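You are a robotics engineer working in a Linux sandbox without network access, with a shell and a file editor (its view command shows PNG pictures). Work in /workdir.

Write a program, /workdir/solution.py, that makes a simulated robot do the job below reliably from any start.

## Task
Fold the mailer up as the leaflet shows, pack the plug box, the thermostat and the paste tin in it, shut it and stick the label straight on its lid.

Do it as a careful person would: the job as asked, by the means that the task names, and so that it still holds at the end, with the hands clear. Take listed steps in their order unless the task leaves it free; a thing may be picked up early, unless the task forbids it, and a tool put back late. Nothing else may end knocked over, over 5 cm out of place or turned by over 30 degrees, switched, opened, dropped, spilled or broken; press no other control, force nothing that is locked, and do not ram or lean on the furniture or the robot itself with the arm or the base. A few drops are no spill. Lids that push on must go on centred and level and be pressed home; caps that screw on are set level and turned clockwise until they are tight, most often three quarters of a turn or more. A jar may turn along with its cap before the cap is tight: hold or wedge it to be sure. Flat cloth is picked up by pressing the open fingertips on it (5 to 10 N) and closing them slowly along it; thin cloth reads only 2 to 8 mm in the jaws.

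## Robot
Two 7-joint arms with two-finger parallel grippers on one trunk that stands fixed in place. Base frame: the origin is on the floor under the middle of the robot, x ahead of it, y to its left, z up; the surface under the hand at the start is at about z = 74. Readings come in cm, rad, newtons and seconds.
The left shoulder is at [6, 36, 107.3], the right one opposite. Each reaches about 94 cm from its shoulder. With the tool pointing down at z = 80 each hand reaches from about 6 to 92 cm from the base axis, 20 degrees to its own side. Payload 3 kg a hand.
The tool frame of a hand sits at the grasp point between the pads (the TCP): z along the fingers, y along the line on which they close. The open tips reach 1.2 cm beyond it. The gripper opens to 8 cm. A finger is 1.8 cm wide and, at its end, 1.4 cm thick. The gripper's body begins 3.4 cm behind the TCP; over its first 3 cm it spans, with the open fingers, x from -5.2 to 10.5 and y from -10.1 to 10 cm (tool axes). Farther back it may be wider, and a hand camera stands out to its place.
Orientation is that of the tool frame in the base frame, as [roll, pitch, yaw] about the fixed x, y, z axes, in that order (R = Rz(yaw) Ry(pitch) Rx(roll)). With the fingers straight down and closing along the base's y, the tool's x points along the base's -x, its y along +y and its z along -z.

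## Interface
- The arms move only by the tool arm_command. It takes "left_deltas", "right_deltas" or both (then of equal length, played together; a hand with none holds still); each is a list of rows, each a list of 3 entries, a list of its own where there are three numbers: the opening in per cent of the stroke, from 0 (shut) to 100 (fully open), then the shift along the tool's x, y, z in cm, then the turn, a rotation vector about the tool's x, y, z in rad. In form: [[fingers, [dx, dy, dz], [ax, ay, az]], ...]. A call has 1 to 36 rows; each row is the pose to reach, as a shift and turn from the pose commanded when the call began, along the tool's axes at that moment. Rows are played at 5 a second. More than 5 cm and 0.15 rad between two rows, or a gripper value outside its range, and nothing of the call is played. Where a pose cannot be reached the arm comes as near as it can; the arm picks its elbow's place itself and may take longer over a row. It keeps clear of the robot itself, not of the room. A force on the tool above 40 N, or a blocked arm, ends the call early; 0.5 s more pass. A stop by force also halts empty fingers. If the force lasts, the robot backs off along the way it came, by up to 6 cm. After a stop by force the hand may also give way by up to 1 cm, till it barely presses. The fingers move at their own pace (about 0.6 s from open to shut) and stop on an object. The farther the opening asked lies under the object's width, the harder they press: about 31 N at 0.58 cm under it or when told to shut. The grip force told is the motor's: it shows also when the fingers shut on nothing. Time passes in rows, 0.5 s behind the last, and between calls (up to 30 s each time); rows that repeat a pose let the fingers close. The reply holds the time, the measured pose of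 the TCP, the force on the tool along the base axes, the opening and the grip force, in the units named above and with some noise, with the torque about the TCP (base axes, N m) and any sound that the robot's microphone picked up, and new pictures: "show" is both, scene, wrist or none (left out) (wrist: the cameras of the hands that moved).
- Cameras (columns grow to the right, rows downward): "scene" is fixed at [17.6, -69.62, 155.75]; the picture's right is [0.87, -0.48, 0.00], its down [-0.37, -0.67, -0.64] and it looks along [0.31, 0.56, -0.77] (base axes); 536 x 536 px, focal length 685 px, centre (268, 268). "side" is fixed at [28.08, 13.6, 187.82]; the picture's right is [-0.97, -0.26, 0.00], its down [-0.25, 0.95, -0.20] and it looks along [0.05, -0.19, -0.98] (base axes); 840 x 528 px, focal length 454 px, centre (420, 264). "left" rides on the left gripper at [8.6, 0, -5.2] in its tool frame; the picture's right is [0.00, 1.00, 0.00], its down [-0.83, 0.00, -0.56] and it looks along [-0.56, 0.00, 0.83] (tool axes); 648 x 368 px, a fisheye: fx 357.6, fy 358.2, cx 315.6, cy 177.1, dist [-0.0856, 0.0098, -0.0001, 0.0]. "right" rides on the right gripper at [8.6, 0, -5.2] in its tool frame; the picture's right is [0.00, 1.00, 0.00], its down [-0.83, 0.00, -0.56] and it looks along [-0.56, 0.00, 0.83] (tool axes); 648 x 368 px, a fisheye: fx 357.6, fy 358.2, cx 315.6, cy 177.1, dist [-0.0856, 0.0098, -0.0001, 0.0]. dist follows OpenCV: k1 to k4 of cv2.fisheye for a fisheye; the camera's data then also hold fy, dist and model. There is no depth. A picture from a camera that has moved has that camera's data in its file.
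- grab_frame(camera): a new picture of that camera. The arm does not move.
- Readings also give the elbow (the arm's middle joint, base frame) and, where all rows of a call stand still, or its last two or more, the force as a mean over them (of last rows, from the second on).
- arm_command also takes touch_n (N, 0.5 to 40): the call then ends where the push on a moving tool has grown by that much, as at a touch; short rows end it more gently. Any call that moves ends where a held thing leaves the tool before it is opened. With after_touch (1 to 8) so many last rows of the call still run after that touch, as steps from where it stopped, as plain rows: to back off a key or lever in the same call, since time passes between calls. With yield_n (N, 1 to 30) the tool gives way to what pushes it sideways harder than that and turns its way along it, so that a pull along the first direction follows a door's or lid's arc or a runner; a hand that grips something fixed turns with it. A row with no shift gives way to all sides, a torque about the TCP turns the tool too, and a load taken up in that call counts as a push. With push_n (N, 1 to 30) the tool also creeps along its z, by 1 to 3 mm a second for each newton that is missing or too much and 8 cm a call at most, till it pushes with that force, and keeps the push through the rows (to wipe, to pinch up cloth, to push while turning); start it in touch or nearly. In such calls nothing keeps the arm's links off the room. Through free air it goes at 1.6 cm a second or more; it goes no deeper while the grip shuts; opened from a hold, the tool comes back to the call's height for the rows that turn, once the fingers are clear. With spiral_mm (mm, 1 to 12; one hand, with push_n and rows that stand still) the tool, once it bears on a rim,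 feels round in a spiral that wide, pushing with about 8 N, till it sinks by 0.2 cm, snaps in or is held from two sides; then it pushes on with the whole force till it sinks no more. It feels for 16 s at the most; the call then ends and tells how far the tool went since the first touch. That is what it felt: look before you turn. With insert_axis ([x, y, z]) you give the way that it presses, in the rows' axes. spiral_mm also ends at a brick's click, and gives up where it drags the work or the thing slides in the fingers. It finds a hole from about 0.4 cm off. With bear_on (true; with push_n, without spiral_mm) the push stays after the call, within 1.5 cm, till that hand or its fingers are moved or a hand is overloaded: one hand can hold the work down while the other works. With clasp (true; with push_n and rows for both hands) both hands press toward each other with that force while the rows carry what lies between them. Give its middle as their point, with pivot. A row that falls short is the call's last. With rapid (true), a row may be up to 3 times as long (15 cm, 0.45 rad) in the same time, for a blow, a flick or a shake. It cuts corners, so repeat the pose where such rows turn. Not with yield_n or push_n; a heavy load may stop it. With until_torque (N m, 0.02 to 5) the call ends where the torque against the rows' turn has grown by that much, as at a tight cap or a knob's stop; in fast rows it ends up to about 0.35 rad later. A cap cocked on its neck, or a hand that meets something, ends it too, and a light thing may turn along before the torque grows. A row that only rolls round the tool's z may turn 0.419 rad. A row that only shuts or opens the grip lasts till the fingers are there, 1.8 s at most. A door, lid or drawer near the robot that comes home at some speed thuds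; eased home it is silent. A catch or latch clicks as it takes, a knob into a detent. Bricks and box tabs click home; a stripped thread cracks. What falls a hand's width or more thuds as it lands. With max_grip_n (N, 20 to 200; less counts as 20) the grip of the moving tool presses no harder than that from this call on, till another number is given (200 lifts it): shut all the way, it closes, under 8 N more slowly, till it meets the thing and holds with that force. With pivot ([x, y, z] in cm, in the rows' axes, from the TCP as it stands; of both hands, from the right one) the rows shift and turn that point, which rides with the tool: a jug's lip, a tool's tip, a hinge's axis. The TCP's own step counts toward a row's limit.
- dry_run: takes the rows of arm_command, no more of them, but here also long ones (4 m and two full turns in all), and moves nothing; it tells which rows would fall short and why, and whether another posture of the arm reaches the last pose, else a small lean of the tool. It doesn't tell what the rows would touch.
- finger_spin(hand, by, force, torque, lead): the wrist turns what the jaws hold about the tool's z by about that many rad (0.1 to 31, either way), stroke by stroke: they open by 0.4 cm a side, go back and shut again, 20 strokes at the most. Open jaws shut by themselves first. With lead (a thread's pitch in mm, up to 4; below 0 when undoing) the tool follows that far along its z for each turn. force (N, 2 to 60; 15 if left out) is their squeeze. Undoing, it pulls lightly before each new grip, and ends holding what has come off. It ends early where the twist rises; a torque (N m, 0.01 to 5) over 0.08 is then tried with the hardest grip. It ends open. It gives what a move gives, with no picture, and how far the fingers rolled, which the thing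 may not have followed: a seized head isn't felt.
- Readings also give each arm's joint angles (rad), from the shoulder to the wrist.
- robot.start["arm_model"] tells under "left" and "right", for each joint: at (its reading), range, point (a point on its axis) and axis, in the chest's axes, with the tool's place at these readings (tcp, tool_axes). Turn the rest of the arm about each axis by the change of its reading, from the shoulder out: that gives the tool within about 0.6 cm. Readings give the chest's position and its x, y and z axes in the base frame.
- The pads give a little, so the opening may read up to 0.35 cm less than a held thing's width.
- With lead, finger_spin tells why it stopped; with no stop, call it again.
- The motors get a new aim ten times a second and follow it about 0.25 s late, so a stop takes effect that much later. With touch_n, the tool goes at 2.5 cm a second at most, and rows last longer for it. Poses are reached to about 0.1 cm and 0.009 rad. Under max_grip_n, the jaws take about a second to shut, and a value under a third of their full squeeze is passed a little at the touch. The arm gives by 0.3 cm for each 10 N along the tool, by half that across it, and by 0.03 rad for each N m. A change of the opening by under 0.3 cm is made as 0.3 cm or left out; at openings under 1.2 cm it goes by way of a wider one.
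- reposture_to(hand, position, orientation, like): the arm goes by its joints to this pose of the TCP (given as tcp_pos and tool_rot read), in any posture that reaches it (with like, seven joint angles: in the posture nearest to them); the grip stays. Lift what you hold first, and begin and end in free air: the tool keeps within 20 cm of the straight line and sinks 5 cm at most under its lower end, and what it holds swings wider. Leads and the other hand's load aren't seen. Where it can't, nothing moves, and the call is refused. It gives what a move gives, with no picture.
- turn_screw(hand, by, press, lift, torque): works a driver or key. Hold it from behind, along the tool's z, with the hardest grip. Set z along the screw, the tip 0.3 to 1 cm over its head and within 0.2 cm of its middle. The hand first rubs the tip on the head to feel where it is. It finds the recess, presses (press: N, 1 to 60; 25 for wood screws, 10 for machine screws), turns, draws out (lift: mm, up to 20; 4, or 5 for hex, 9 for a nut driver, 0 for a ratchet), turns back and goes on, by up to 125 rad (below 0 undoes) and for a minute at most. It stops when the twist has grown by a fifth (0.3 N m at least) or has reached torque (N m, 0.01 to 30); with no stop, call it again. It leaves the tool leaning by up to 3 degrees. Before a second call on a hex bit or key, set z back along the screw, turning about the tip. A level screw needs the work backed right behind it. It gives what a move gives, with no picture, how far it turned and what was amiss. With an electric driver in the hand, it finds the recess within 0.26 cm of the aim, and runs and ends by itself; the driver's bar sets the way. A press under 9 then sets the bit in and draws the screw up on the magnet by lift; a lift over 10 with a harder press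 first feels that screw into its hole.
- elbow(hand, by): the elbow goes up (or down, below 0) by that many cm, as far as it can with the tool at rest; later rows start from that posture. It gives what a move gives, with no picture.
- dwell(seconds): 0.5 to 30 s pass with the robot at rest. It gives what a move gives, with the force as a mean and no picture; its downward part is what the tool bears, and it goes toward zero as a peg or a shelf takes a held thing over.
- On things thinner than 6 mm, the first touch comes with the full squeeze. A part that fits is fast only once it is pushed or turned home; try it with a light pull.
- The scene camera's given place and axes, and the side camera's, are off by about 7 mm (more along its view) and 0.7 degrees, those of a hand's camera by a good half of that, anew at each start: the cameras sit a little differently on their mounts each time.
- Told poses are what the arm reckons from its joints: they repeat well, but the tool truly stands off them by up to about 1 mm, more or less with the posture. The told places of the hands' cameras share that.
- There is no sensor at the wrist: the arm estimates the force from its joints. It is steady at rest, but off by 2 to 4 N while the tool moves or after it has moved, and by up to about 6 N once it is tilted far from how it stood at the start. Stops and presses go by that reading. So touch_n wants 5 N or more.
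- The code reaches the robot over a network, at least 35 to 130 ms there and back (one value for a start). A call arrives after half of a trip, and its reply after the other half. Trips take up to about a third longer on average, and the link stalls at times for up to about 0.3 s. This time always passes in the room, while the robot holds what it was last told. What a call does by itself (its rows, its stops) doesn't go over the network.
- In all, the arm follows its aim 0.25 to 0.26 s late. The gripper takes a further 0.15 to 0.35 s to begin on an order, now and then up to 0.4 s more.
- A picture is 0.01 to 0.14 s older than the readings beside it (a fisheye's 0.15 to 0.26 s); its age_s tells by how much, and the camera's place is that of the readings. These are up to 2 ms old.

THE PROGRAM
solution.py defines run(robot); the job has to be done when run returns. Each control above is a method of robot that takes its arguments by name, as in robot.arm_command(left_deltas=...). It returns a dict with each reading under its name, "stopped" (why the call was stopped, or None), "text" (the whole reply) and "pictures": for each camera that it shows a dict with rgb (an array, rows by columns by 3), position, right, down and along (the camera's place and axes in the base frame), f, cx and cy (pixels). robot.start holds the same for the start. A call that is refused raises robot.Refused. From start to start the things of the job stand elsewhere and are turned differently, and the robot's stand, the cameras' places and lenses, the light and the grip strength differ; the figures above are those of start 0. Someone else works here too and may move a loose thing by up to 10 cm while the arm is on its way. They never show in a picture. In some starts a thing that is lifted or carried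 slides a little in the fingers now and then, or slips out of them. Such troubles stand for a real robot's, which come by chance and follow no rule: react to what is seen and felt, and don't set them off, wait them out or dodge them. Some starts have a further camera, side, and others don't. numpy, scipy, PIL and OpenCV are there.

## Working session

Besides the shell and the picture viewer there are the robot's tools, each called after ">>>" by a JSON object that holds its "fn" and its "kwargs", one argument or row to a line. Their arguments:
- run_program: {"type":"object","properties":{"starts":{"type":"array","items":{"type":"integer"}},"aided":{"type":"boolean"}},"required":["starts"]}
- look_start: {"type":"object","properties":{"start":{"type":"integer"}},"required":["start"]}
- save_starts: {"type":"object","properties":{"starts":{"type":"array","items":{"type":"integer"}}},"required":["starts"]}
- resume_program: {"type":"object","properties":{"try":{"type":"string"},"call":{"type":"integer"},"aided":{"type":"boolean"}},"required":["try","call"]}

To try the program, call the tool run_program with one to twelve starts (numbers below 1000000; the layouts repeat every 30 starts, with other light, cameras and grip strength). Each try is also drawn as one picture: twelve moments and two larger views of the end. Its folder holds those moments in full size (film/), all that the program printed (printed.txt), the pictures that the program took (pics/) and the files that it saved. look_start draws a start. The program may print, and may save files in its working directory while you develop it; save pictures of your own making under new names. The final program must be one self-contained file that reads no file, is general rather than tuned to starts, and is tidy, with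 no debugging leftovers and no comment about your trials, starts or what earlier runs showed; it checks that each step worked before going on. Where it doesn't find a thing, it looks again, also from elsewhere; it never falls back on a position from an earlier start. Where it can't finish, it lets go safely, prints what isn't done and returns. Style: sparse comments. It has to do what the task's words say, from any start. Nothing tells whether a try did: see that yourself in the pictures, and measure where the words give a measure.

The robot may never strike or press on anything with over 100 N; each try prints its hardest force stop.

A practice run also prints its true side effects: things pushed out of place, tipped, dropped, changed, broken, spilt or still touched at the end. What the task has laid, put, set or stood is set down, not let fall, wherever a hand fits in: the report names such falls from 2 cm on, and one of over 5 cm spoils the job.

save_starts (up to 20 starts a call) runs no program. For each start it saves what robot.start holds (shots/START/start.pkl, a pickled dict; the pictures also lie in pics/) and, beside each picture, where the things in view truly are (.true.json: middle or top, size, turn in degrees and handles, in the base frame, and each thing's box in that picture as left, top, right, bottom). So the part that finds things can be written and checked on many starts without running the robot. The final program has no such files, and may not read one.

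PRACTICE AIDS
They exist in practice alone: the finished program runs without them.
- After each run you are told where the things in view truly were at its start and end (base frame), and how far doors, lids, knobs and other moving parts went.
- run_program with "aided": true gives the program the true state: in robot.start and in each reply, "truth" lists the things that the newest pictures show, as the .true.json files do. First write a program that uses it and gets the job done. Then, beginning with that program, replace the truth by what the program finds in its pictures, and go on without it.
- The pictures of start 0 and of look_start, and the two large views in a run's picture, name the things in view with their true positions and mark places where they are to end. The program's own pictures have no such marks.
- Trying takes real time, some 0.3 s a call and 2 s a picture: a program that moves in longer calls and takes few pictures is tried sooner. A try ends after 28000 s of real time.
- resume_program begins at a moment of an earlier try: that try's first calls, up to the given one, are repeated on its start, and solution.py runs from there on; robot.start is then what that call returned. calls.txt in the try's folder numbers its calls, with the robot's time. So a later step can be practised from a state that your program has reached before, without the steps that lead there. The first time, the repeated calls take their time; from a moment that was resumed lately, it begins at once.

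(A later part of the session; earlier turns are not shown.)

>>> {"fn": "run_program", "kwargs": {
  "starts": [101,104,105],
  "aided": true
}}

```text
start 101: the program ran to its end; ended at 1329 s after 759 calls; force stops 1, the hardest at 40 N; side effects: none; picture: runs/126_start101/film.png
truly, at the start (base frame, cm): mailer middle [69.6, 12.1, 74.1], turned 127.0 degrees; plug box middle [53.7, 35.0, 74.9], turned 54.0 degrees; mailer inside top [69.3, 11.8, 74.3], turned 127.0 degrees; thermostat middle [46.1, 22.6, 76.2], turned -25.0 degrees; paste tin middle [67.9, 43.3, 75.2], turned 96.0 degrees; label middle [70.1, -28.5, 81.5], turned -91.0 degrees; mailer tuck flap middle [47.6, -4.4, 74.1], turned to -0.0 degrees (shut 90.0, open 0.0); mailer right inner wall middle [57.8, 27.8, 74.1], turned to 0.0 degrees (shut 90.0, open 0.0); mailer lid middle [54.7, 0.9, 74.1], turned to -0.0 degrees (shut 90.0, open 0.0); mailer right wall top middle [59.9, 25.0, 74.1], turned to 0.0 degrees (shut 90.0, open 0.0); mailer left lid wing middle [61.0, -7.7, 74.1], turned to 0.0 degrees (shut 90.0, open 0.0); mailer right lid wing middle [48.3, 9.3, 74.1], turned to 0.0 degrees (shut 90.0, open 0.0); mailer right outer wall middle [62.1, 22.1, 74.1], turned to 0.0 degrees (shut 90.0, open 0.0); mailer right front ear middle [70.0, 27.0, 74.1], turned to -0.0 degrees (shut 90.0, open 0.0); mailer back wall middle [62.1, 6.4, 74.1], turned to -0.0 degrees (shut 90.0, open 0.0); mailer left back ear middle [69.2, -2.9, 74.1], turned to 0.0 degrees (shut 90.0, open 0.0)
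truly, at the end (base frame, cm): label middle [53.7, 4.5, 80.7], turned -91.0 degrees; mailer left wall top middle [53.2, 15.8, 80.6], turned to 91.2 degrees (shut 90.0, open 0.0); mailer left outer wall middle [53.2, 16.1, 77.4], turned to 89.6 degrees (shut 90.0, open 0.0); mailer left lid wing middle [53.3, 14.9, 78.0], turned to 89.6 degrees (shut 90.0, open 0.0); mailer left inner wall middle [53.2, 15.4, 77.4], turned to 88.2 degrees (shut 90.0, open 0.0)
truly, parts that move: mailer tuck flap turns from 90 (shut) to 0 (open) degrees: -0 at the start, -0 to 123.9 on the way, 88.1 at the end; mailer right inner wall turns from 90 (shut) to 0 (open) degrees: 0 at the start, 0 to 99.2 on the way, 88.6 at the end; mailer lid turns from 90 (shut) to 0 (open) degrees: -0 at the start, -29.8 to 91.5 on the way, 91.5 at the end; mailer right wall top turns from 90 (shut) to 0 (open) degrees: 0 at the start, 0 to 97.6 on the way, 90.8 at the end; mailer left lid wing turns from 90 (shut) to 0 (open) degrees: 0 at the start, -0.3 to 151.4 on the way, 89.6 at the end; mailer right lid wing turns from 90 (shut) to 0 (open) degrees: 0 at the start, -0.4 to 149.4 on the way, 89.1 at the end; mailer right outer wall turns from 90 (shut) to 0 (open) degrees: 0 at the start, 0 to 90.4 on the way, 89.6 at the end; mailer right front ear turns from 90 (shut) to 0 (open) degrees: -0 at the start, -3.5 to 141.6 on the way, 89.5 at the end

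start 104: the program ran to its end; ended at 1237 s after 683 calls; force stops 0; side effects: none; picture: runs/126_start104/film.png
truly, at the start (base frame, cm): mailer middle [51.5, 17.2, 74.1], turned -80.0 degrees; plug box middle [44.7, 52.4, 74.9], turned -94.0 degrees; mailer inside top [51.9, 17.3, 74.3], turned -80.0 degrees; thermostat middle [54.1, 49.8, 76.2], turned 6.0 degrees; paste tin middle [66.9, 38.1, 75.2], turned 41.0 degrees; label middle [47.5, -24.0, 81.5], turned -126.0 degrees; mailer right back ear middle [62.6, 7.2, 74.1], turned to 0.0 degrees (shut 90.0, open 0.0); mailer right inner wall middle [54.7, -2.2, 74.1], turned to 0.0 degrees (shut 90.0, open 0.0); mailer right wall top middle [54.2, 1.2, 74.1], turned to 0.0 degrees (shut 90.0, open 0.0); mailer right outer wall middle [53.6, 4.8, 74.1], turned to 0.0 degrees (shut 90.0, open 0.0); mailer right lid wing middle [71.7, 9.8, 74.1], turned to 0.0 degrees (shut 90.0, open 0.0); mailer right front ear middle [44.3, 4.1, 74.1], turned to -0.0 degrees (shut 90.0, open 0.0); mailer back wall middle [60.8, 18.8, 74.1], turned to -0.0 degrees (shut 90.0, open 0.0); mailer left inner wall middle [48.2, 36.6, 74.1], turned to 0.0 degrees (shut 90.0, open 0.0); mailer left front ear middle [40.4, 27.2, 74.1], turned to -0.0 degrees (shut 90.0, open 0.0); mailer left wall top middle [48.8, 33.2, 74.1], turned to 0.0 degrees (shut 90.0, open 0.0)
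truly, at the end (base frame, cm): label middle [50.2, 19.8, 80.6], turned -91.0 degrees; mailer left wall top middle [50.2, 30.6, 80.6], turned to 90.7 degrees (shut 90.0, open 0.0); mailer left lid wing middle [50.3, 29.8, 78.0], turned to 89.1 degrees (shut 90.0, open 0.0); mailer left outer wall middle [50.2, 30.9, 77.4], turned to 89.6 degrees (shut 90.0, open 0.0); mailer left inner wall middle [50.2, 30.2, 77.4], turned to 88.7 degrees (shut 90.0, open 0.0); mailer lid middle [50.1, 21.6, 80.4], turned to 91.5 degrees (shut 90.0, open 0.0); label feeder middle [49.6, -25.5, 77.7], turned -126.0 degrees; mailer front wall middle [43.8, 21.7, 77.4], turned to 89.5 degrees (shut 90.0, open 0.0); mailer tuck flap middle [44.1, 21.7, 77.3], turned to 88.1 degrees (shut 90.0, open 0.0); mailer back wall middle [56.1, 21.4, 77.4], turned to 90.6 degrees (shut 90.0, open 0.0); mailer right wall top middle [49.7, 12.6, 80.6], turned to 90.7 degrees (shut 90.0, open 0.0); mailer right lid wing middle [49.9, 13.3, 78.0], turned to 89.1 degrees (shut 90.0, open 0.0); mailer right inner wall middle [49.8, 12.9, 77.4], turned to 88.7 degrees (shut 90.0, open 0.0); mailer right outer wall middle [49.7, 12.2, 77.4], turned to 89.6 degrees (shut 90.0, open 0.0)
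truly, parts that move: mailer right back ear turns from 90 (shut) to 0 (open) degrees: 0 at the start, 0 to 139.1 on the way, 89.5 at the end; mailer right inner wall turns from 90 (shut) to 0 (open) degrees: 0 at the start, 0 to 101.3 on the way, 88.7 at the end; mailer right wall top turns from 90 (shut) to 0 (open) degrees: 0 at the start, 0 to 98 on the way, 90.7 at the end; mailer right outer wall turns from 90 (shut) to 0 (open) degrees: 0 at the start, 0 to 90.4 on the way, 89.6 at the end; mailer right lid wing turns from 90 (shut) to 0 (open) degrees: 0 at the start, -0.6 to 148.5 on the way, 89.1 at the end; mailer right front ear turns from 90 (shut) to 0 (open) degrees: -0 at the start, -2.6 to 144.3 on the way, 89.5 at the end; mailer back wall turns from 90 (shut) to 0 (open) degrees: -0 at the start, -0 to 91.2 on the way, 90.6 at the end; mailer left inner wall turns from 90 (shut) to 0 (open) degrees: 0 at the start, 0 to 101.3 on the way, 88.7 at the end

start 105: the program ran to its end; ended at 1285 s after 692 calls; force stops 2, the hardest at 40 N; side effects: none; picture: runs/126_start105/film.png
truly, at the start (base frame, cm): mailer middle [54.0, -5.3, 74.1], turned -83.0 degrees; plug box middle [47.8, 32.7, 74.9], turned -22.0 degrees; mailer inside top [54.4, -5.3, 74.3], turned -83.0 degrees; thermostat middle [82.0, 23.6, 76.2], turned 160.0 degrees; paste tin middle [58.5, 25.8, 75.2], turned 167.0 degrees; label middle [64.7, -35.7, 81.5], turned -121.0 degrees; mailer left inner wall middle [51.6, 14.3, 74.1], turned to 0.0 degrees (shut 90.0, open 0.0); mailer left wall top middle [52.1, 10.8, 74.1], turned to 0.0 degrees (shut 90.0, open 0.0); mailer right back ear middle [64.6, -15.9, 74.1], turned to 0.0 degrees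 (shut 90.0, open 0.0); mailer right wall top middle [56.0, -21.4, 74.1], turned to 0.0 degrees (shut 90.0, open 0.0); mailer right outer wall middle [55.5, -17.8, 74.1], turned to 0.0 degrees (shut 90.0, open 0.0); mailer right inner wall middle [56.4, -24.9, 74.1], turned to 0.0 degrees (shut 90.0, open 0.0); mailer left outer wall middle [52.5, 7.2, 74.1], turned to 0.0 degrees (shut 90.0, open 0.0); mailer left back ear middle [61.8, 7.5, 74.1], turned to 0.0 degrees (shut 90.0, open 0.0); label feeder middle [66.9, -37.0, 77.7], turned -121.0 degrees; mailer right lid wing middle [73.9, -13.6, 74.1], turned to 0.0 degrees (shut 90.0, open 0.0)
truly, at the end (base frame, cm): label middle [51.2, 4.2, 80.6], turned -89.0 degrees; mailer left wall top middle [51.3, 15.2, 80.7], turned to 90.4 degrees (shut 90.0, open 0.0); label feeder middle [66.9, -37.0, 77.7], turned -120.0 degrees; mailer left outer wall middle [51.3, 15.5, 77.4], turned to 89.6 degrees (shut 90.0, open 0.0); mailer left lid wing middle [51.5, 14.4, 78.0], turned to 89.1 degrees (shut 90.0, open 0.0); mailer left inner wall middle [51.3, 14.8, 77.4], turned to 89.0 degrees (shut 90.0, open 0.0)
truly, parts that move: mailer left inner wall turns from 90 (shut) to 0 (open) degrees: 0 at the start, 0 to 100 on the way, 89 at the end; mailer left wall top turns from 90 (shut) to 0 (open) degrees: 0 at the start, -0.1 to 97.7 on the way, 90.4 at the end; mailer right back ear turns from 90 (shut) to 0 (open) degrees: 0 at the start, 0 to 139.6 on the way, 89.5 at the end; mailer right wall top turns from 90 (shut) to 0 (open) degrees: 0 at the start, 0 to 98.1 on the way, 90.6 at the end; mailer right outer wall turns from 90 (shut) to 0 (open) degrees: 0 at the start, -0.2 to 90.4 on the way, 89.6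 at the end; mailer right inner wall turns from 90 (shut) to 0 (open) degrees: 0 at the start, 0 to 105.5 on the way, 88.7 at the end; mailer left outer wall turns from 90 (shut) to 0 (open) degrees: 0 at the start, 0 to 90.4 on the way, 89.6 at the end; mailer left back ear turns from 90 (shut) to 0 (open) degrees: 0 at the start, 0 to 137.7 on the way, 90 at the end
```

```bash
cd /workdir; grep -E "STOP|JOLT.*limit|>> (miss|item|pinch|block|blank|stuck|lid seen)" runs/126*/trace.txt | cut -c1-170; for s in 101 104 105; do tail -1 runs/126_start$s/trace.txt | cut -c1-200; done; python - <<'E'
import cv2, numpy as np, glob
ims=[]
for s in (101,104,105):
    for f in sorted(glob.glob(f'runs/126_start{s}/pics/*_left.png'))[-2:]:
        im=cv2.imread(f); cv2.putText(im,f[5:],(5,18),0,.6,(0,255,255),2); ims.append(im)
cv2.imwrite('pics/lab.png',np.vstack([np.hstack(ims[i:i+2]) for i in range(0,6,2)]))
E
./final; grep -nE 'note\(|tell\(|truth|open\(|pickle' solution.py; cp solution.py bak/solution_127.py; awk 'length>120' solution.py | wc -l
```

```text
runs/126_start101/trace.txt:>> lid seen 90
runs/126_start101/trace.txt:>> lid seen 90
runs/126_start101/trace.txt:>> stuck 0.85 [1.99 0.46] -1.3
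runs/126_start101/trace.txt:>> lid seen 90
runs/126_start104/trace.txt:>> lid seen 90
runs/126_start104/trace.txt:>> lid seen 90
runs/126_start104/trace.txt:>> stuck 0.75 [1.75 0.15] -0.5
runs/126_start104/trace.txt:>> lid seen 90
runs/126_start105/trace.txt:>> lid seen 90
runs/126_start105/trace.txt:>> lid seen 90
runs/126_start105/trace.txt:>> stuck 0.79 [ 1.75 -0.21] -1.6
runs/126_start105/trace.txt:>> lid seen 90
>> lid seen 90
>> lid seen 90
>> lid seen 90
2037 solution.py
0
```

View /workdir/pics/lab.png

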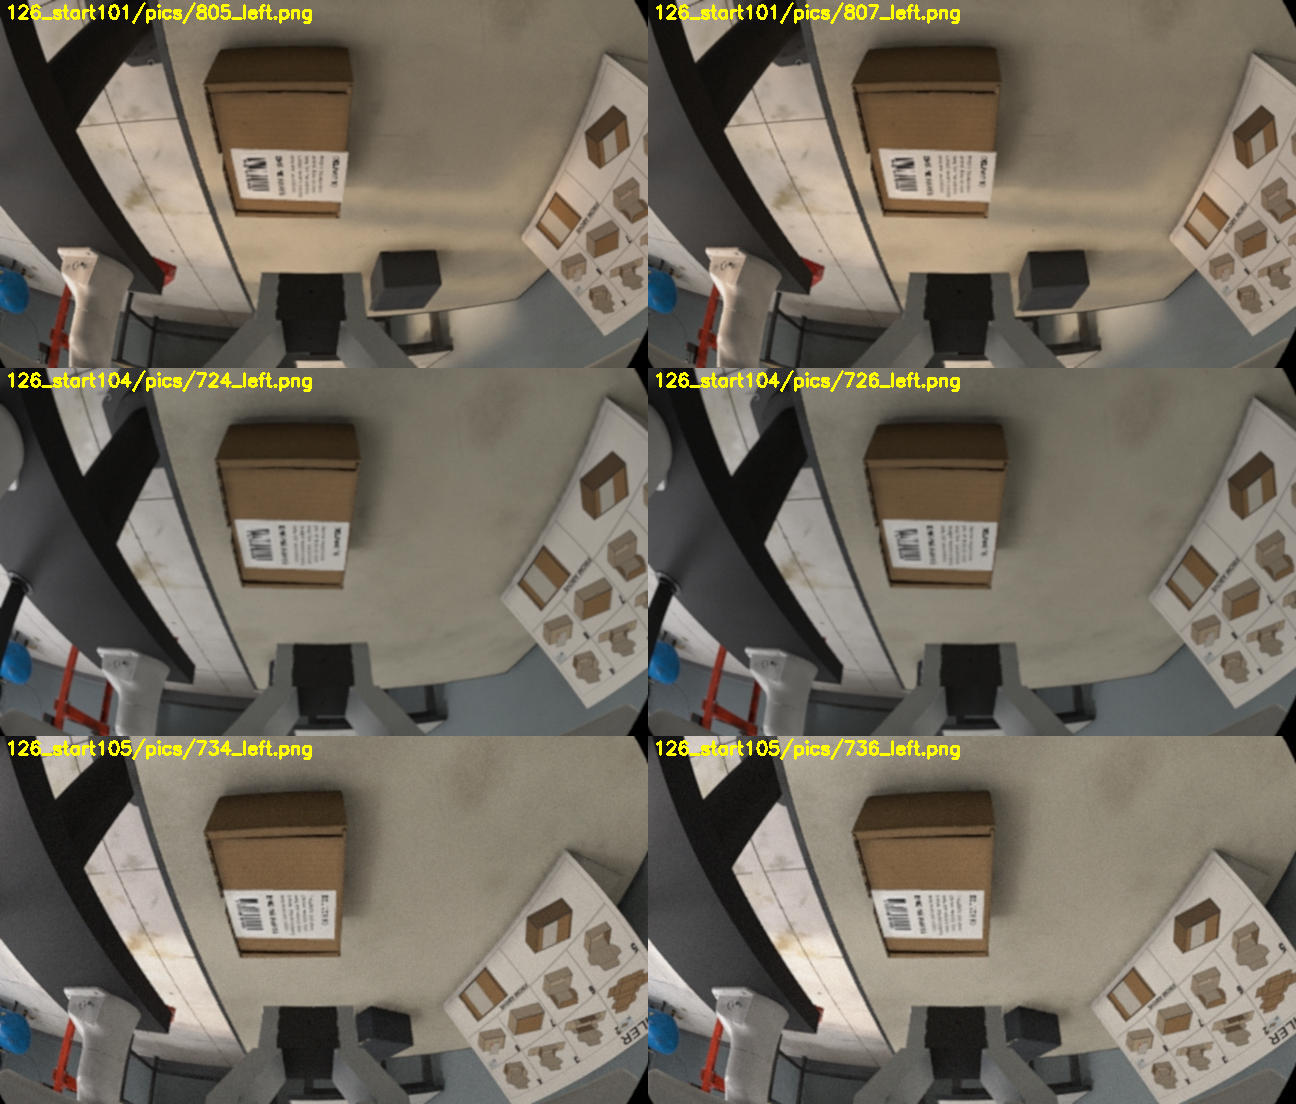

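>>> {"fn": "run_program", "kwargs": {
  "starts": [111,112,113,114,115,116,117,118,119,120,121,122]
}}

```text
start 111: the program ran to its end; ended at 1285 s after 573 calls; force stops 6, the hardest at 40 N; side effects: none; picture: runs/127_start111/film.png
truly, at the start (base frame, cm): mailer middle [42.2, -8.9, 74.1], turned -74.0 degrees; plug box middle [39.6, 30.6, 74.9], turned 45.0 degrees; mailer inside top [42.6, -8.8, 74.3], turned -74.0 degrees; thermostat middle [68.6, 15.9, 76.2], turned -149.0 degrees; paste tin middle [55.8, 20.4, 75.2], turned -75.0 degrees; label middle [62.8, -27.5, 81.5], turned -120.0 degrees; mailer right outer wall middle [45.7, -21.0, 74.1], turned to 0.0 degrees (shut 90.0, open 0.0); mailer right wall top middle [46.7, -24.4, 74.1], turned to 0.0 degrees (shut 90.0, open 0.0); mailer right back ear middle [54.4, -17.6, 74.1], turned to 0.0 degrees (shut 90.0, open 0.0); mailer right inner wall middle [47.7, -27.8, 74.1], turned to 0.0 degrees (shut 90.0, open 0.0); label feeder middle [65.1, -28.8, 77.7], turned -120.0 degrees; mailer right front ear middle [36.6, -22.8, 74.1], turned to -0.0 degrees (shut 90.0, open 0.0); mailer back wall middle [51.2, -6.2, 74.1], turned to -0.0 degrees (shut 90.0, open 0.0); mailer left lid wing middle [57.2, 6.6, 74.1], turned to 0.0 degrees (shut 90.0, open 0.0); mailer right lid wing middle [63.1, -13.8, 74.1], turned to 0.0 degrees (shut 90.0, open 0.0); mailer left back ear middle [47.8, 5.0, 74.1], turned to 0.0 degrees (shut 90.0, open 0.0)
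truly, at the end (base frame, cm): mailer middle [46.5, 8.3, 74.1], turned -91.0 degrees; plug box middle [47.0, 11.4, 75.2], turned 0.0 degrees; mailer inside top [46.9, 8.3, 74.3], turned -91.0 degrees; thermostat middle [43.7, 6.8, 76.5], turned -149.0 degrees; paste tin middle [48.5, 5.3, 75.5], turned -78.0 degrees; label middle [46.9, 6.2, 80.6], turned -91.0 degrees; mailer left wall top middle [46.6, 17.3, 80.7], turned to 89.7 degrees (shut 90.0, open 0.0); mailer left outer wall middle [46.6, 17.6, 77.4], turned to 89.6 degrees (shut 90.0, open 0.0); mailer left front ear middle [43.2, 17.3, 77.3], turned to 89.5 degrees (shut 90.0, open 0.0); mailer left lid wing middle [46.7, 16.5, 78.0], turned to 89.1 degrees (shut 90.0, open 0.0); mailer left inner wall middle [46.6, 16.9, 77.5], turned to 89.6 degrees (shut 90.0, open 0.0); mailer left back ear middle [49.9, 17.3, 77.2], turned to 89.6 degrees (shut 90.0, open 0.0); label feeder middle [65.1, -28.8, 77.7], turned -120.0 degrees; mailer lid middle [46.6, 8.3, 80.4], turned to 91.5 degrees (shut 90.0, open 0.0)
truly, parts that move: mailer right outer wall turns from 90 (shut) to 0 (open) degrees: 0 at the start, 0 to 90.4 on the way, 89.6 at the end; mailer right wall top turns from 90 (shut) to 0 (open) degrees: 0 at the start, 0 to 98.1 on the way, 90.7 at the end; mailer right back ear turns from 90 (shut) to 0 (open) degrees: 0 at the start, 0 to 139.6 on the way, 89.6 at the end; mailer right inner wall turns from 90 (shut) to 0 (open) degrees: 0 at the start, 0 to 106.1 on the way, 88.7 at the end; mailer right front ear turns from 90 (shut) to 0 (open) degrees: -0 at the start, -5.1 to 142.9 on the way, 89.5 at the end; mailer back wall turns from 90 (shut) to 0 (open) degrees: -0 at the start, -0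 to 91.1 on the way, 90.6 at the end; mailer left lid wing turns from 90 (shut) to 0 (open) degrees: 0 at the start, 0 to 148.5 on the way, 89.1 at the end; mailer right lid wing turns from 90 (shut) to 0 (open) degrees: 0 at the start, -0.2 to 148.2 on the way, 89.1 at the end
The mailer is folded, packed, shut and labelled.

start 112: the program ran to its end; ended at 1193 s after 505 calls; force stops 1, the hardest at 40 N; side effects: none; picture: runs/127_start112/film.png
truly, at the start (base frame, cm): mailer middle [50.7, 1.9, 74.1], turned -104.0 degrees; plug box middle [46.5, 24.5, 74.9], turned 80.0 degrees; mailer inside top [51.1, 1.8, 74.3], turned -104.0 degrees; thermostat middle [47.8, 39.3, 76.2], turned -36.0 degrees; paste tin middle [70.0, 21.3, 75.2], turned -38.0 degrees; label middle [74.0, -23.6, 81.5], turned -106.0 degrees; mailer right back ear middle [56.8, -11.7, 74.1], turned to 0.0 degrees (shut 90.0, open 0.0); mailer right wall top middle [46.8, -13.8, 74.1], turned to 0.0 degrees (shut 90.0, open 0.0); mailer right outer wall middle [47.6, -10.3, 74.1], turned to 0.0 degrees (shut 90.0, open 0.0); mailer right inner wall middle [45.9, -17.2, 74.1], turned to 0.0 degrees (shut 90.0, open 0.0); mailer right lid wing middle [66.3, -12.9, 74.1], turned to 0.0 degrees (shut 90.0, open 0.0); mailer back wall middle [59.8, -0.3, 74.1], turned to -0.0 degrees (shut 90.0, open 0.0); mailer right front ear middle [38.8, -7.2, 74.1], turned to -0.0 degrees (shut 90.0, open 0.0); mailer lid middle [68.8, -2.6, 74.1], turned to -0.0 degrees (shut 90.0, open 0.0); label feeder middle [76.5, -24.3, 77.7], turned -106.0 degrees; mailer left inner wall middle [55.4, 21.1, 74.1], turned to 0.0 degrees (shut 90.0, open 0.0)
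truly, at the end (base frame, cm): mailer middle [53.7, 6.1, 74.1], turned -88.0 degrees; plug box middle [54.0, 9.3, 75.2], turned 2.0 degrees; mailer inside top [54.1, 6.1, 74.3], turned -88.0 degrees; thermostat middle [50.9, 4.4, 76.5], turned -33.0 degrees; paste tin middle [55.8, 3.2, 75.5], turned -36.0 degrees; label middle [54.1, 4.2, 80.6], turned -88.0 degrees; mailer left wall top middle [53.4, 15.1, 80.7], turned to 90.1 degrees (shut 90.0, open 0.0); mailer left front ear middle [50.0, 14.9, 77.3], turned to 89.5 degrees (shut 90.0, open 0.0); mailer left outer wall middle [53.4, 15.4, 77.4], turned to 89.6 degrees (shut 90.0, open 0.0); mailer left lid wing middle [53.5, 14.3, 78.0], turned to 89.1 degrees (shut 90.0, open 0.0); mailer left inner wall middle [53.4, 14.7, 77.4], turned to 89.3 degrees (shut 90.0, open 0.0); mailer left back ear middle [56.8, 15.2, 77.2], turned to 89.5 degrees (shut 90.0, open 0.0)
truly, parts that move: mailer right back ear turns from 90 (shut) to 0 (open) degrees: 0 at the start, -0.1 to 140.2 on the way, 89.5 at the end; mailer right wall top turns from 90 (shut) to 0 (open) degrees: 0 at the start, 0 to 97.4 on the way, 91 at the end; mailer right outer wall turns from 90 (shut) to 0 (open) degrees: 0 at the start, -0.2 to 90.4 on the way, 89.6 at the end; mailer right inner wall turns from 90 (shut) to 0 (open) degrees: 0 at the start, 0 to 95.7 on the way, 88.4 at the end; mailer right lid wing turns from 90 (shut) to 0 (open) degrees: 0 at the start, -0.1 to 149.7 on the way, 89.1 at the end; mailer back wall turns from 90 (shut) to 0 (open) degrees: -0 at the start, -0 to 91.2 on the way, 90.5 at the end; mailer right front ear turns from 90 (shut) to 0 (open) degrees: -0 at the start, -3.8 to 143.9 on the way, 89.5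 at the end; mailer lid turns from 90 (shut) to 0 (open) degrees: -0 at the start, -28.8 to 91.5 on the way, 91.5 at the end
The mailer is folded, packed, shut and labelled.

start 113: the program ran to its end; ended at 1254 s after 558 calls; force stops 1, the hardest at 40 N; side effects: none; picture: runs/127_start113/film.png
truly, at the start (base frame, cm): mailer middle [63.0, 7.5, 74.1], turned -148.0 degrees; plug box middle [46.6, 30.0, 74.9], turned 103.0 degrees; mailer inside top [63.2, 7.1, 74.3], turned -148.0 degrees; thermostat middle [56.5, 30.1, 76.2], turned 76.0 degrees; paste tin middle [53.8, 41.2, 75.2], turned 137.0 degrees; label middle [63.2, -25.2, 81.5], turned -115.0 degrees; mailer right back ear middle [58.0, -6.6, 74.1], turned to 0.0 degrees (shut 90.0, open 0.0); mailer right lid wing middle [63.9, -14.0, 74.1], turned to 0.0 degrees (shut 90.0, open 0.0); label feeder middle [65.5, -26.3, 77.7], turned -115.0 degrees; mailer right outer wall middle [52.3, 0.8, 74.1], turned to 0.0 degrees (shut 90.0, open 0.0); mailer right wall top middle [49.3, -1.1, 74.1], turned to 0.0 degrees (shut 90.0, open 0.0); mailer back wall middle [68.0, -0.5, 74.1], turned to -0.0 degrees (shut 90.0, open 0.0); mailer right inner wall middle [46.3, -2.9, 74.1], turned to 0.0 degrees (shut 90.0, open 0.0); mailer lid middle [72.9, -8.4, 74.1], turned to -0.0 degrees (shut 90.0, open 0.0); mailer tuck flap middle [77.6, -15.9, 74.1], turned to -0.0 degrees (shut 90.0, open 0.0); mailer right front ear middle [48.2, 9.1, 74.1], turned to -0.0 degrees (shut 90.0, open 0.0)
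truly, at the end (base frame, cm): mailer middle [52.5, 13.3, 74.1], turned -89.0 degrees; plug box middle [52.9, 16.4, 75.2], turned -180.0 degrees; mailer inside top [52.9, 13.3, 74.3], turned -89.0 degrees; thermostat middle [49.8, 11.6, 76.5], turned 78.0 degrees; paste tin middle [54.6, 10.3, 75.5], turned 137.0 degrees; label middle [52.6, 11.4, 80.6], turned -89.0 degrees; mailer left wall top middle [52.4, 22.3, 80.7], turned to 90.3 degrees (shut 90.0, open 0.0); mailer left front ear middle [49.0, 22.2, 77.3], turned to 89.5 degrees (shut 90.0, open 0.0); mailer left outer wall middle [52.4, 22.6, 77.4], turned to 89.6 degrees (shut 90.0, open 0.0); mailer left lid wing middle [52.5, 21.5, 78.0], turned to 89.1 degrees (shut 90.0, open 0.0); mailer left inner wall middle [52.4, 21.9, 77.4], turned to 89.0 degrees (shut 90.0, open 0.0); mailer left back ear middle [55.8, 22.3, 77.2], turned to 89.6 degrees (shut 90.0, open 0.0); mailer lid middle [52.6, 13.3, 80.4], turned to 91.5 degrees (shut 90.0, open 0.0); label feeder middle [65.5, -26.3, 77.7], turned -115.0 degrees; mailer front wall middle [46.3, 13.2, 77.4], turned to 89.5 degrees (shut 90.0, open 0.0); mailer tuck flap middle [46.6, 13.2, 77.3], turned to 88.1 degrees (shut 90.0, open 0.0)
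truly, parts that move: mailer right back ear turns from 90 (shut) to 0 (open) degrees: 0 at the start, -0.1 to 141.4 on the way, 89.6 at the end; mailer right lid wing turns from 90 (shut) to 0 (open) degrees: 0 at the start, 0 to 149.1 on the way, 89.1 at the end; mailer right outer wall turns from 90 (shut) to 0 (open) degrees: 0 at the start, 0 to 90.4 on the way, 89.6 at the end; mailer right wall top turns from 90 (shut) to 0 (open) degrees: 0 at the start, 0 to 98.1 on the way, 90.9 at the end; mailer back wall turns from 90 (shut) to 0 (open) degrees: -0 at the start, -0 to 91.1 on the way, 90.6 at the end; mailer right inner wall turns from 90 (shut) to 0 (open) degrees: 0 at the start, 0 to 103.7 on the way, 88.4 at the end; mailer lid turns from 90 (shut) to 0 (open) degrees: -0 at the start, -27.4 to 91.5 on the way, 91.5 at the end; mailer tuck flap turns from 90 (shut) to 0 (open) degrees: -0 at the start, -0.6 to 120.8 on the way, 88.1 at the end
The mailer is folded, packed, shut and labelled.

start 114: the program ran to its end; ended at 1263 s after 552 calls; force stops 3, the hardest at 40 N; side effects: none; picture: runs/127_start114/film.png
truly, at the start (base frame, cm): mailer middle [42.5, -7.3, 74.1], turned -74.0 degrees; plug box middle [43.9, 28.3, 74.9], turned -170.0 degrees; mailer inside top [42.9, -7.2, 74.3], turned -74.0 degrees; thermostat middle [56.3, 23.8, 76.2], turned -19.0 degrees; paste tin middle [64.9, 30.9, 75.2], turned -150.0 degrees; label middle [64.3, -30.3, 81.5], turned -113.0 degrees; mailer right lid wing middle [63.5, -12.2, 74.1], turned to 0.0 degrees (shut 90.0, open 0.0); mailer right back ear middle [54.7, -16.0, 74.1], turned to 0.0 degrees (shut 90.0, open 0.0); mailer lid middle [60.4, -2.1,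 74.1], turned to -0.0 degrees (shut 90.0, open 0.0); mailer back wall middle [51.6, -4.7, 74.1], turned to -0.0 degrees (shut 90.0, open 0.0); label feeder middle [66.7, -31.3, 77.7], turned -113.0 degrees; mailer right outer wall middle [46.1, -19.4, 74.1], turned to 0.0 degrees (shut 90.0, open 0.0); mailer right wall top middle [47.1, -22.8, 74.1], turned to 0.0 degrees (shut 90.0, open 0.0); mailer tuck flap middle [69.0, 0.4, 74.1], turned to -0.0 degrees (shut 90.0, open 0.0); mailer right inner wall middle [48.1, -26.2, 74.1], turned to 0.0 degrees (shut 90.0, open 0.0); mailer left lid wing middle [57.5, 8.1, 74.1], turned to 0.0 degrees (shut 90.0, open 0.0)
truly, at the end (base frame, cm): mailer middle [45.9, 6.0, 74.1], turned -91.0 degrees; plug box middle [46.4, 9.1, 75.2], turned 179.0 degrees; mailer inside top [46.3, 6.0, 74.3], turned -91.0 degrees; thermostat middle [43.1, 4.4, 76.5], turned -20.0 degrees; paste tin middle [47.8, 2.9, 75.5], turned -153.0 degrees; label middle [45.5, 3.9, 80.6], turned -91.0 degrees; mailer left wall top middle [46.0, 15.0, 80.6], turned to 90.9 degrees (shut 90.0, open 0.0); label feeder middle [66.7, -31.3, 77.7], turned -113.0 degrees; mailer left outer wall middle [46.0, 15.3, 77.4], turned to 89.6 degrees (shut 90.0, open 0.0); mailer left front ear middle [42.6, 15.1, 77.3], turned to 89.5 degrees (shut 90.0, open 0.0); mailer left lid wing middle [46.1, 14.2, 78.0], turned to 89.1 degrees (shut 90.0, open 0.0); mailer left inner wall middle [46.0, 14.6, 77.4], turned to 88.5 degrees (shut 90.0, open 0.0); mailer left back ear middle [49.4, 14.9, 77.2], turned to 89.6 degrees (shut 90.0, open 0.0)
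truly, parts that move: mailer right lid wing turns from 90 (shut) to 0 (open) degrees: 0 at the start, -0.1 to 149 on the way, 89.1 at the end; mailer right back ear turns from 90 (shut) to 0 (open) degrees: 0 at the start, 0 to 138.4 on the way, 89.6 at the end; mailer lid turns from 90 (shut) to 0 (open) degrees: -0 at the start, -29.5 to 91.5 on the way, 91.5 at the end; mailer back wall turns from 90 (shut) to 0 (open) degrees: -0 at the start, -0.1 to 91.1 on the way, 90.7 at the end; mailer right outer wall turns from 90 (shut) to 0 (open) degrees: 0 at the start, -0.1 to 90.4 on the way, 89.6 at the end; mailer right wall top turns from 90 (shut) to 0 (open) degrees: 0 at the start, 0 to 97.2 on the way, 90.1 at the end; mailer tuck flap turns from 90 (shut) to 0 (open) degrees: -0 at the start, -0.5 to 123.6 on the way, 88.1 at the end; mailer right inner wall turns from 90 (shut) to 0 (open) degrees: 0 at the start, 0 to 109.8 on the way, 89.3 at the end
The mailer is folded, packed, shut and labelled.

start 115: the program ran to its end; ended at 1348 s after 613 calls; force stops 4, the hardest at 40 N; side effects: none; picture: runs/127_start115/film.png
truly, at the start (base frame, cm): mailer middle [70.6, 10.4, 74.1], turned 109.0 degrees; plug box middle [51.5, 38.9, 74.9], turned 150.0 degrees; mailer inside top [70.2, 10.3, 74.3], turned 109.0 degrees; thermostat middle [47.9, 26.4, 76.2], turned -43.0 degrees; paste tin middle [55.9, 26.8, 75.2], turned -96.0 degrees; label middle [62.0, -34.9, 81.5], turned -110.0 degrees; mailer tuck flap middle [44.6, 1.5, 74.1], turned to -0.0 degrees (shut 90.0, open 0.0); mailer left lid wing middle [56.3, -5.7, 74.1], turned to 0.0 degrees (shut 90.0, open 0.0); mailer lid middle [52.9, 4.4, 74.1], turned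 to -0.0 degrees (shut 90.0, open 0.0); mailer left back ear middle [65.6, -3.7, 74.1], turned to 0.0 degrees (shut 90.0, open 0.0); mailer back wall middle [61.7, 7.4, 74.1], turned to -0.0 degrees (shut 90.0, open 0.0); mailer right lid wing middle [49.4, 14.4, 74.1], turned to 0.0 degrees (shut 90.0, open 0.0); mailer right inner wall middle [64.2, 29.1, 74.1], turned to 0.0 degrees (shut 90.0, open 0.0); mailer right back ear middle [58.0, 18.5, 74.1], turned to 0.0 degrees (shut 90.0, open 0.0); mailer left outer wall middle [74.7, -1.5, 74.1], turned to 0.0 degrees (shut 90.0, open 0.0); mailer right wall top middle [65.3, 25.7, 74.1], turned to 0.0 degrees (shut 90.0, open 0.0)
truly, at the end (base frame, cm): mailer middle [53.5, 6.1, 74.1], turned -88.0 degrees; plug box middle [53.9, 9.3, 75.2], turned -178.0 degrees; mailer inside top [53.9, 6.1, 74.3], turned -88.0 degrees; thermostat middle [50.8, 4.5, 76.5], turned -44.0 degrees; paste tin middle [55.5, 3.3, 75.5], turned -96.0 degrees; label middle [54.0, 4.2, 80.6], turned -87.0 degrees; label feeder middle [64.4, -35.8, 77.7], turned -110.0 degrees; mailer left wall top middle [53.1, 15.1, 80.7], turned to 88.6 degrees (shut 90.0, open 0.0); mailer left front ear middle [49.7, 15.0, 77.3], turned to 89.5 degrees (shut 90.0, open 0.0); mailer left outer wall middle [53.1, 15.4, 77.4], turned to 89.6 degrees (shut 90.0, open 0.0); mailer left lid wing middle [53.3, 14.3, 78.0], turned to 89.1 degrees (shut 90.0, open 0.0); mailer left inner wall middle [53.2, 14.7, 77.5], turned to 90.7 degrees (shut 90.0, open 0.0); mailer left back ear middle [56.5, 15.2, 77.2], turned to 89.6 degrees (shut 90.0, open 0.0)
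truly, parts that move: mailer tuck flap turns from 90 (shut) to 0 (open) degrees: -0 at the start, -0.1 to 123.4 on the way, 88.1 at the end; mailer left lid wing turns from 90 (shut) to 0 (open) degrees: 0 at the start, 0 to 147.3 on the way, 89.1 at the end; mailer lid turns from 90 (shut) to 0 (open) degrees: -0 at the start, -29 to 91.5 on the way, 91.5 at the end; mailer left back ear turns from 90 (shut) to 0 (open) degrees: 0 at the start, 0 to 138.7 on the way, 89.6 at the end; mailer back wall turns from 90 (shut) to 0 (open) degrees: -0 at the start, -0 to 91.1 on the way, 90.6 at the end; mailer right lid wing turns from 90 (shut) to 0 (open) degrees: 0 at the start, -0.2 to 148.6 on the way, 89.1 at the end; mailer right inner wall turns from 90 (shut) to 0 (open) degrees: 0 at the start, 0 to 98.5 on the way, 88.2 at the end; mailer right back ear turns from 90 (shut) to 0 (open) degrees: 0 at the start, 0 to 140.8 on the way, 89.6 at the end
The mailer is folded, packed, shut and labelled.

start 116: the program ran to its end; ended at 1295 s after 560 calls; force stops 1, the hardest at 40 N; side effects: none; picture: runs/127_start116/film.png
truly, at the start (base frame, cm): mailer middle [59.3, 0.8, 74.1], turned -4.0 degrees; plug box middle [50.1, 34.9, 74.9], turned 55.0 degrees; mailer inside top [59.3, 1.2, 74.3], turned -4.0 degrees; thermostat middle [47.4, 51.0, 76.2], turned -13.0 degrees; paste tin middle [76.1, 40.9, 75.2], turned -151.0 degrees; label middle [58.2, -24.4, 81.5], turned -91.0 degrees; mailer front wall middle [58.7, -8.6, 74.1], turned to 0.0 degrees (shut 90.0, open 0.0); label feeder middle [60.8, -24.5, 77.7], turned -91.0 degrees; mailer left front ear middle [47.0, -7.7, 74.1], turned to -0.0 degrees (shut 90.0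, open 0.0); mailer right front ear middle [70.4, -9.3, 74.1], turned to -0.0 degrees (shut 90.0, open 0.0); mailer left outer wall middle [46.7, 1.6, 74.1], turned to 0.0 degrees (shut 90.0, open 0.0); mailer right outer wall middle [71.9, -0.1, 74.1], turned to 0.0 degrees (shut 90.0, open 0.0); mailer left wall top middle [43.2, 1.8, 74.1], turned to 0.0 degrees (shut 90.0, open 0.0); mailer back wall middle [59.9, 10.2, 74.1], turned to -0.0 degrees (shut 90.0, open 0.0); mailer right wall top middle [75.5, -0.3, 74.1], turned to 0.0 degrees (shut 90.0, open 0.0); mailer left inner wall middle [39.6, 2.0, 74.1], turned to 0.0 degrees (shut 90.0, open 0.0)
truly, at the end (base frame, cm): mailer middle [50.9, 19.9, 74.1], turned -87.0 degrees; plug box middle [51.2, 23.1, 75.2], turned 3.0 degrees; mailer inside top [51.3, 20.0, 74.3], turned -87.0 degrees; thermostat middle [48.1, 18.3, 76.5], turned -10.0 degrees; paste tin middle [53.1, 17.0, 75.5], turned -149.0 degrees; label middle [51.2, 17.8, 80.6], turned -88.0 degrees; mailer left wall top middle [50.5, 28.9, 80.7], turned to 89.4 degrees (shut 90.0, open 0.0); mailer left front ear middle [47.1, 28.8, 77.3], turned to 89.5 degrees (shut 90.0, open 0.0); mailer left lid wing middle [50.6, 28.2, 78.0], turned to 89.1 degrees (shut 90.0, open 0.0); mailer left outer wall middle [50.5, 29.3, 77.4], turned to 89.6 degrees (shut 90.0, open 0.0); mailer left inner wall middle [50.5, 28.6, 77.5], turned to 89.9 degrees (shut 90.0, open 0.0); mailer left back ear middle [53.8, 29.1, 77.2], turned to 89.5 degrees (shut 90.0, open 0.0); mailer lid middle [51.0, 19.9, 80.4], turned to 91.5 degrees (shut 90.0, open 0.0); mailer front wall middle [44.7, 19.7, 77.4], turned to 89.5 degrees (shut 90.0, open 0.0); mailer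 tuck flap middle [45.0, 19.7, 77.3], turned to 88.1 degrees (shut 90.0, open 0.0); label feeder middle [60.8, -24.5, 77.7], turned -91.0 degrees
truly, parts that move: mailer front wall turns from 90 (shut) to 0 (open) degrees: 0 at the start, 0 to 135.8 on the way, 89.5 at the end; mailer left front ear turns from 90 (shut) to 0 (open) degrees: -0 at the start, -2.6 to 142.7 on the way, 89.5 at the end; mailer right front ear turns from 90 (shut) to 0 (open) degrees: -0 at the start, -2.6 to 144.3 on the way, 89.5 at the end; mailer left outer wall turns from 90 (shut) to 0 (open) degrees: 0 at the start, 0 to 90.4 on the way, 89.6 at the end; mailer right outer wall turns from 90 (shut) to 0 (open) degrees: 0 at the start, 0 to 90.4 on the way, 89.6 at the end; mailer left wall top turns from 90 (shut) to 0 (open) degrees: 0 at the start, 0 to 97.3 on the way, 89.4 at the end; mailer back wall turns from 90 (shut) to 0 (open) degrees: -0 at the start, -0 to 91.2 on the way, 90.6 at the end; mailer right wall top turns from 90 (shut) to 0 (open) degrees: 0 at the start, 0 to 97.8 on the way, 89.5 at the end
The mailer is folded, packed, shut and labelled.

start 117: the program ran to its end; ended at 1234 s after 539 calls; force stops 3, the hardest at 40 N; side effects: none; picture: runs/127_start117/film.png
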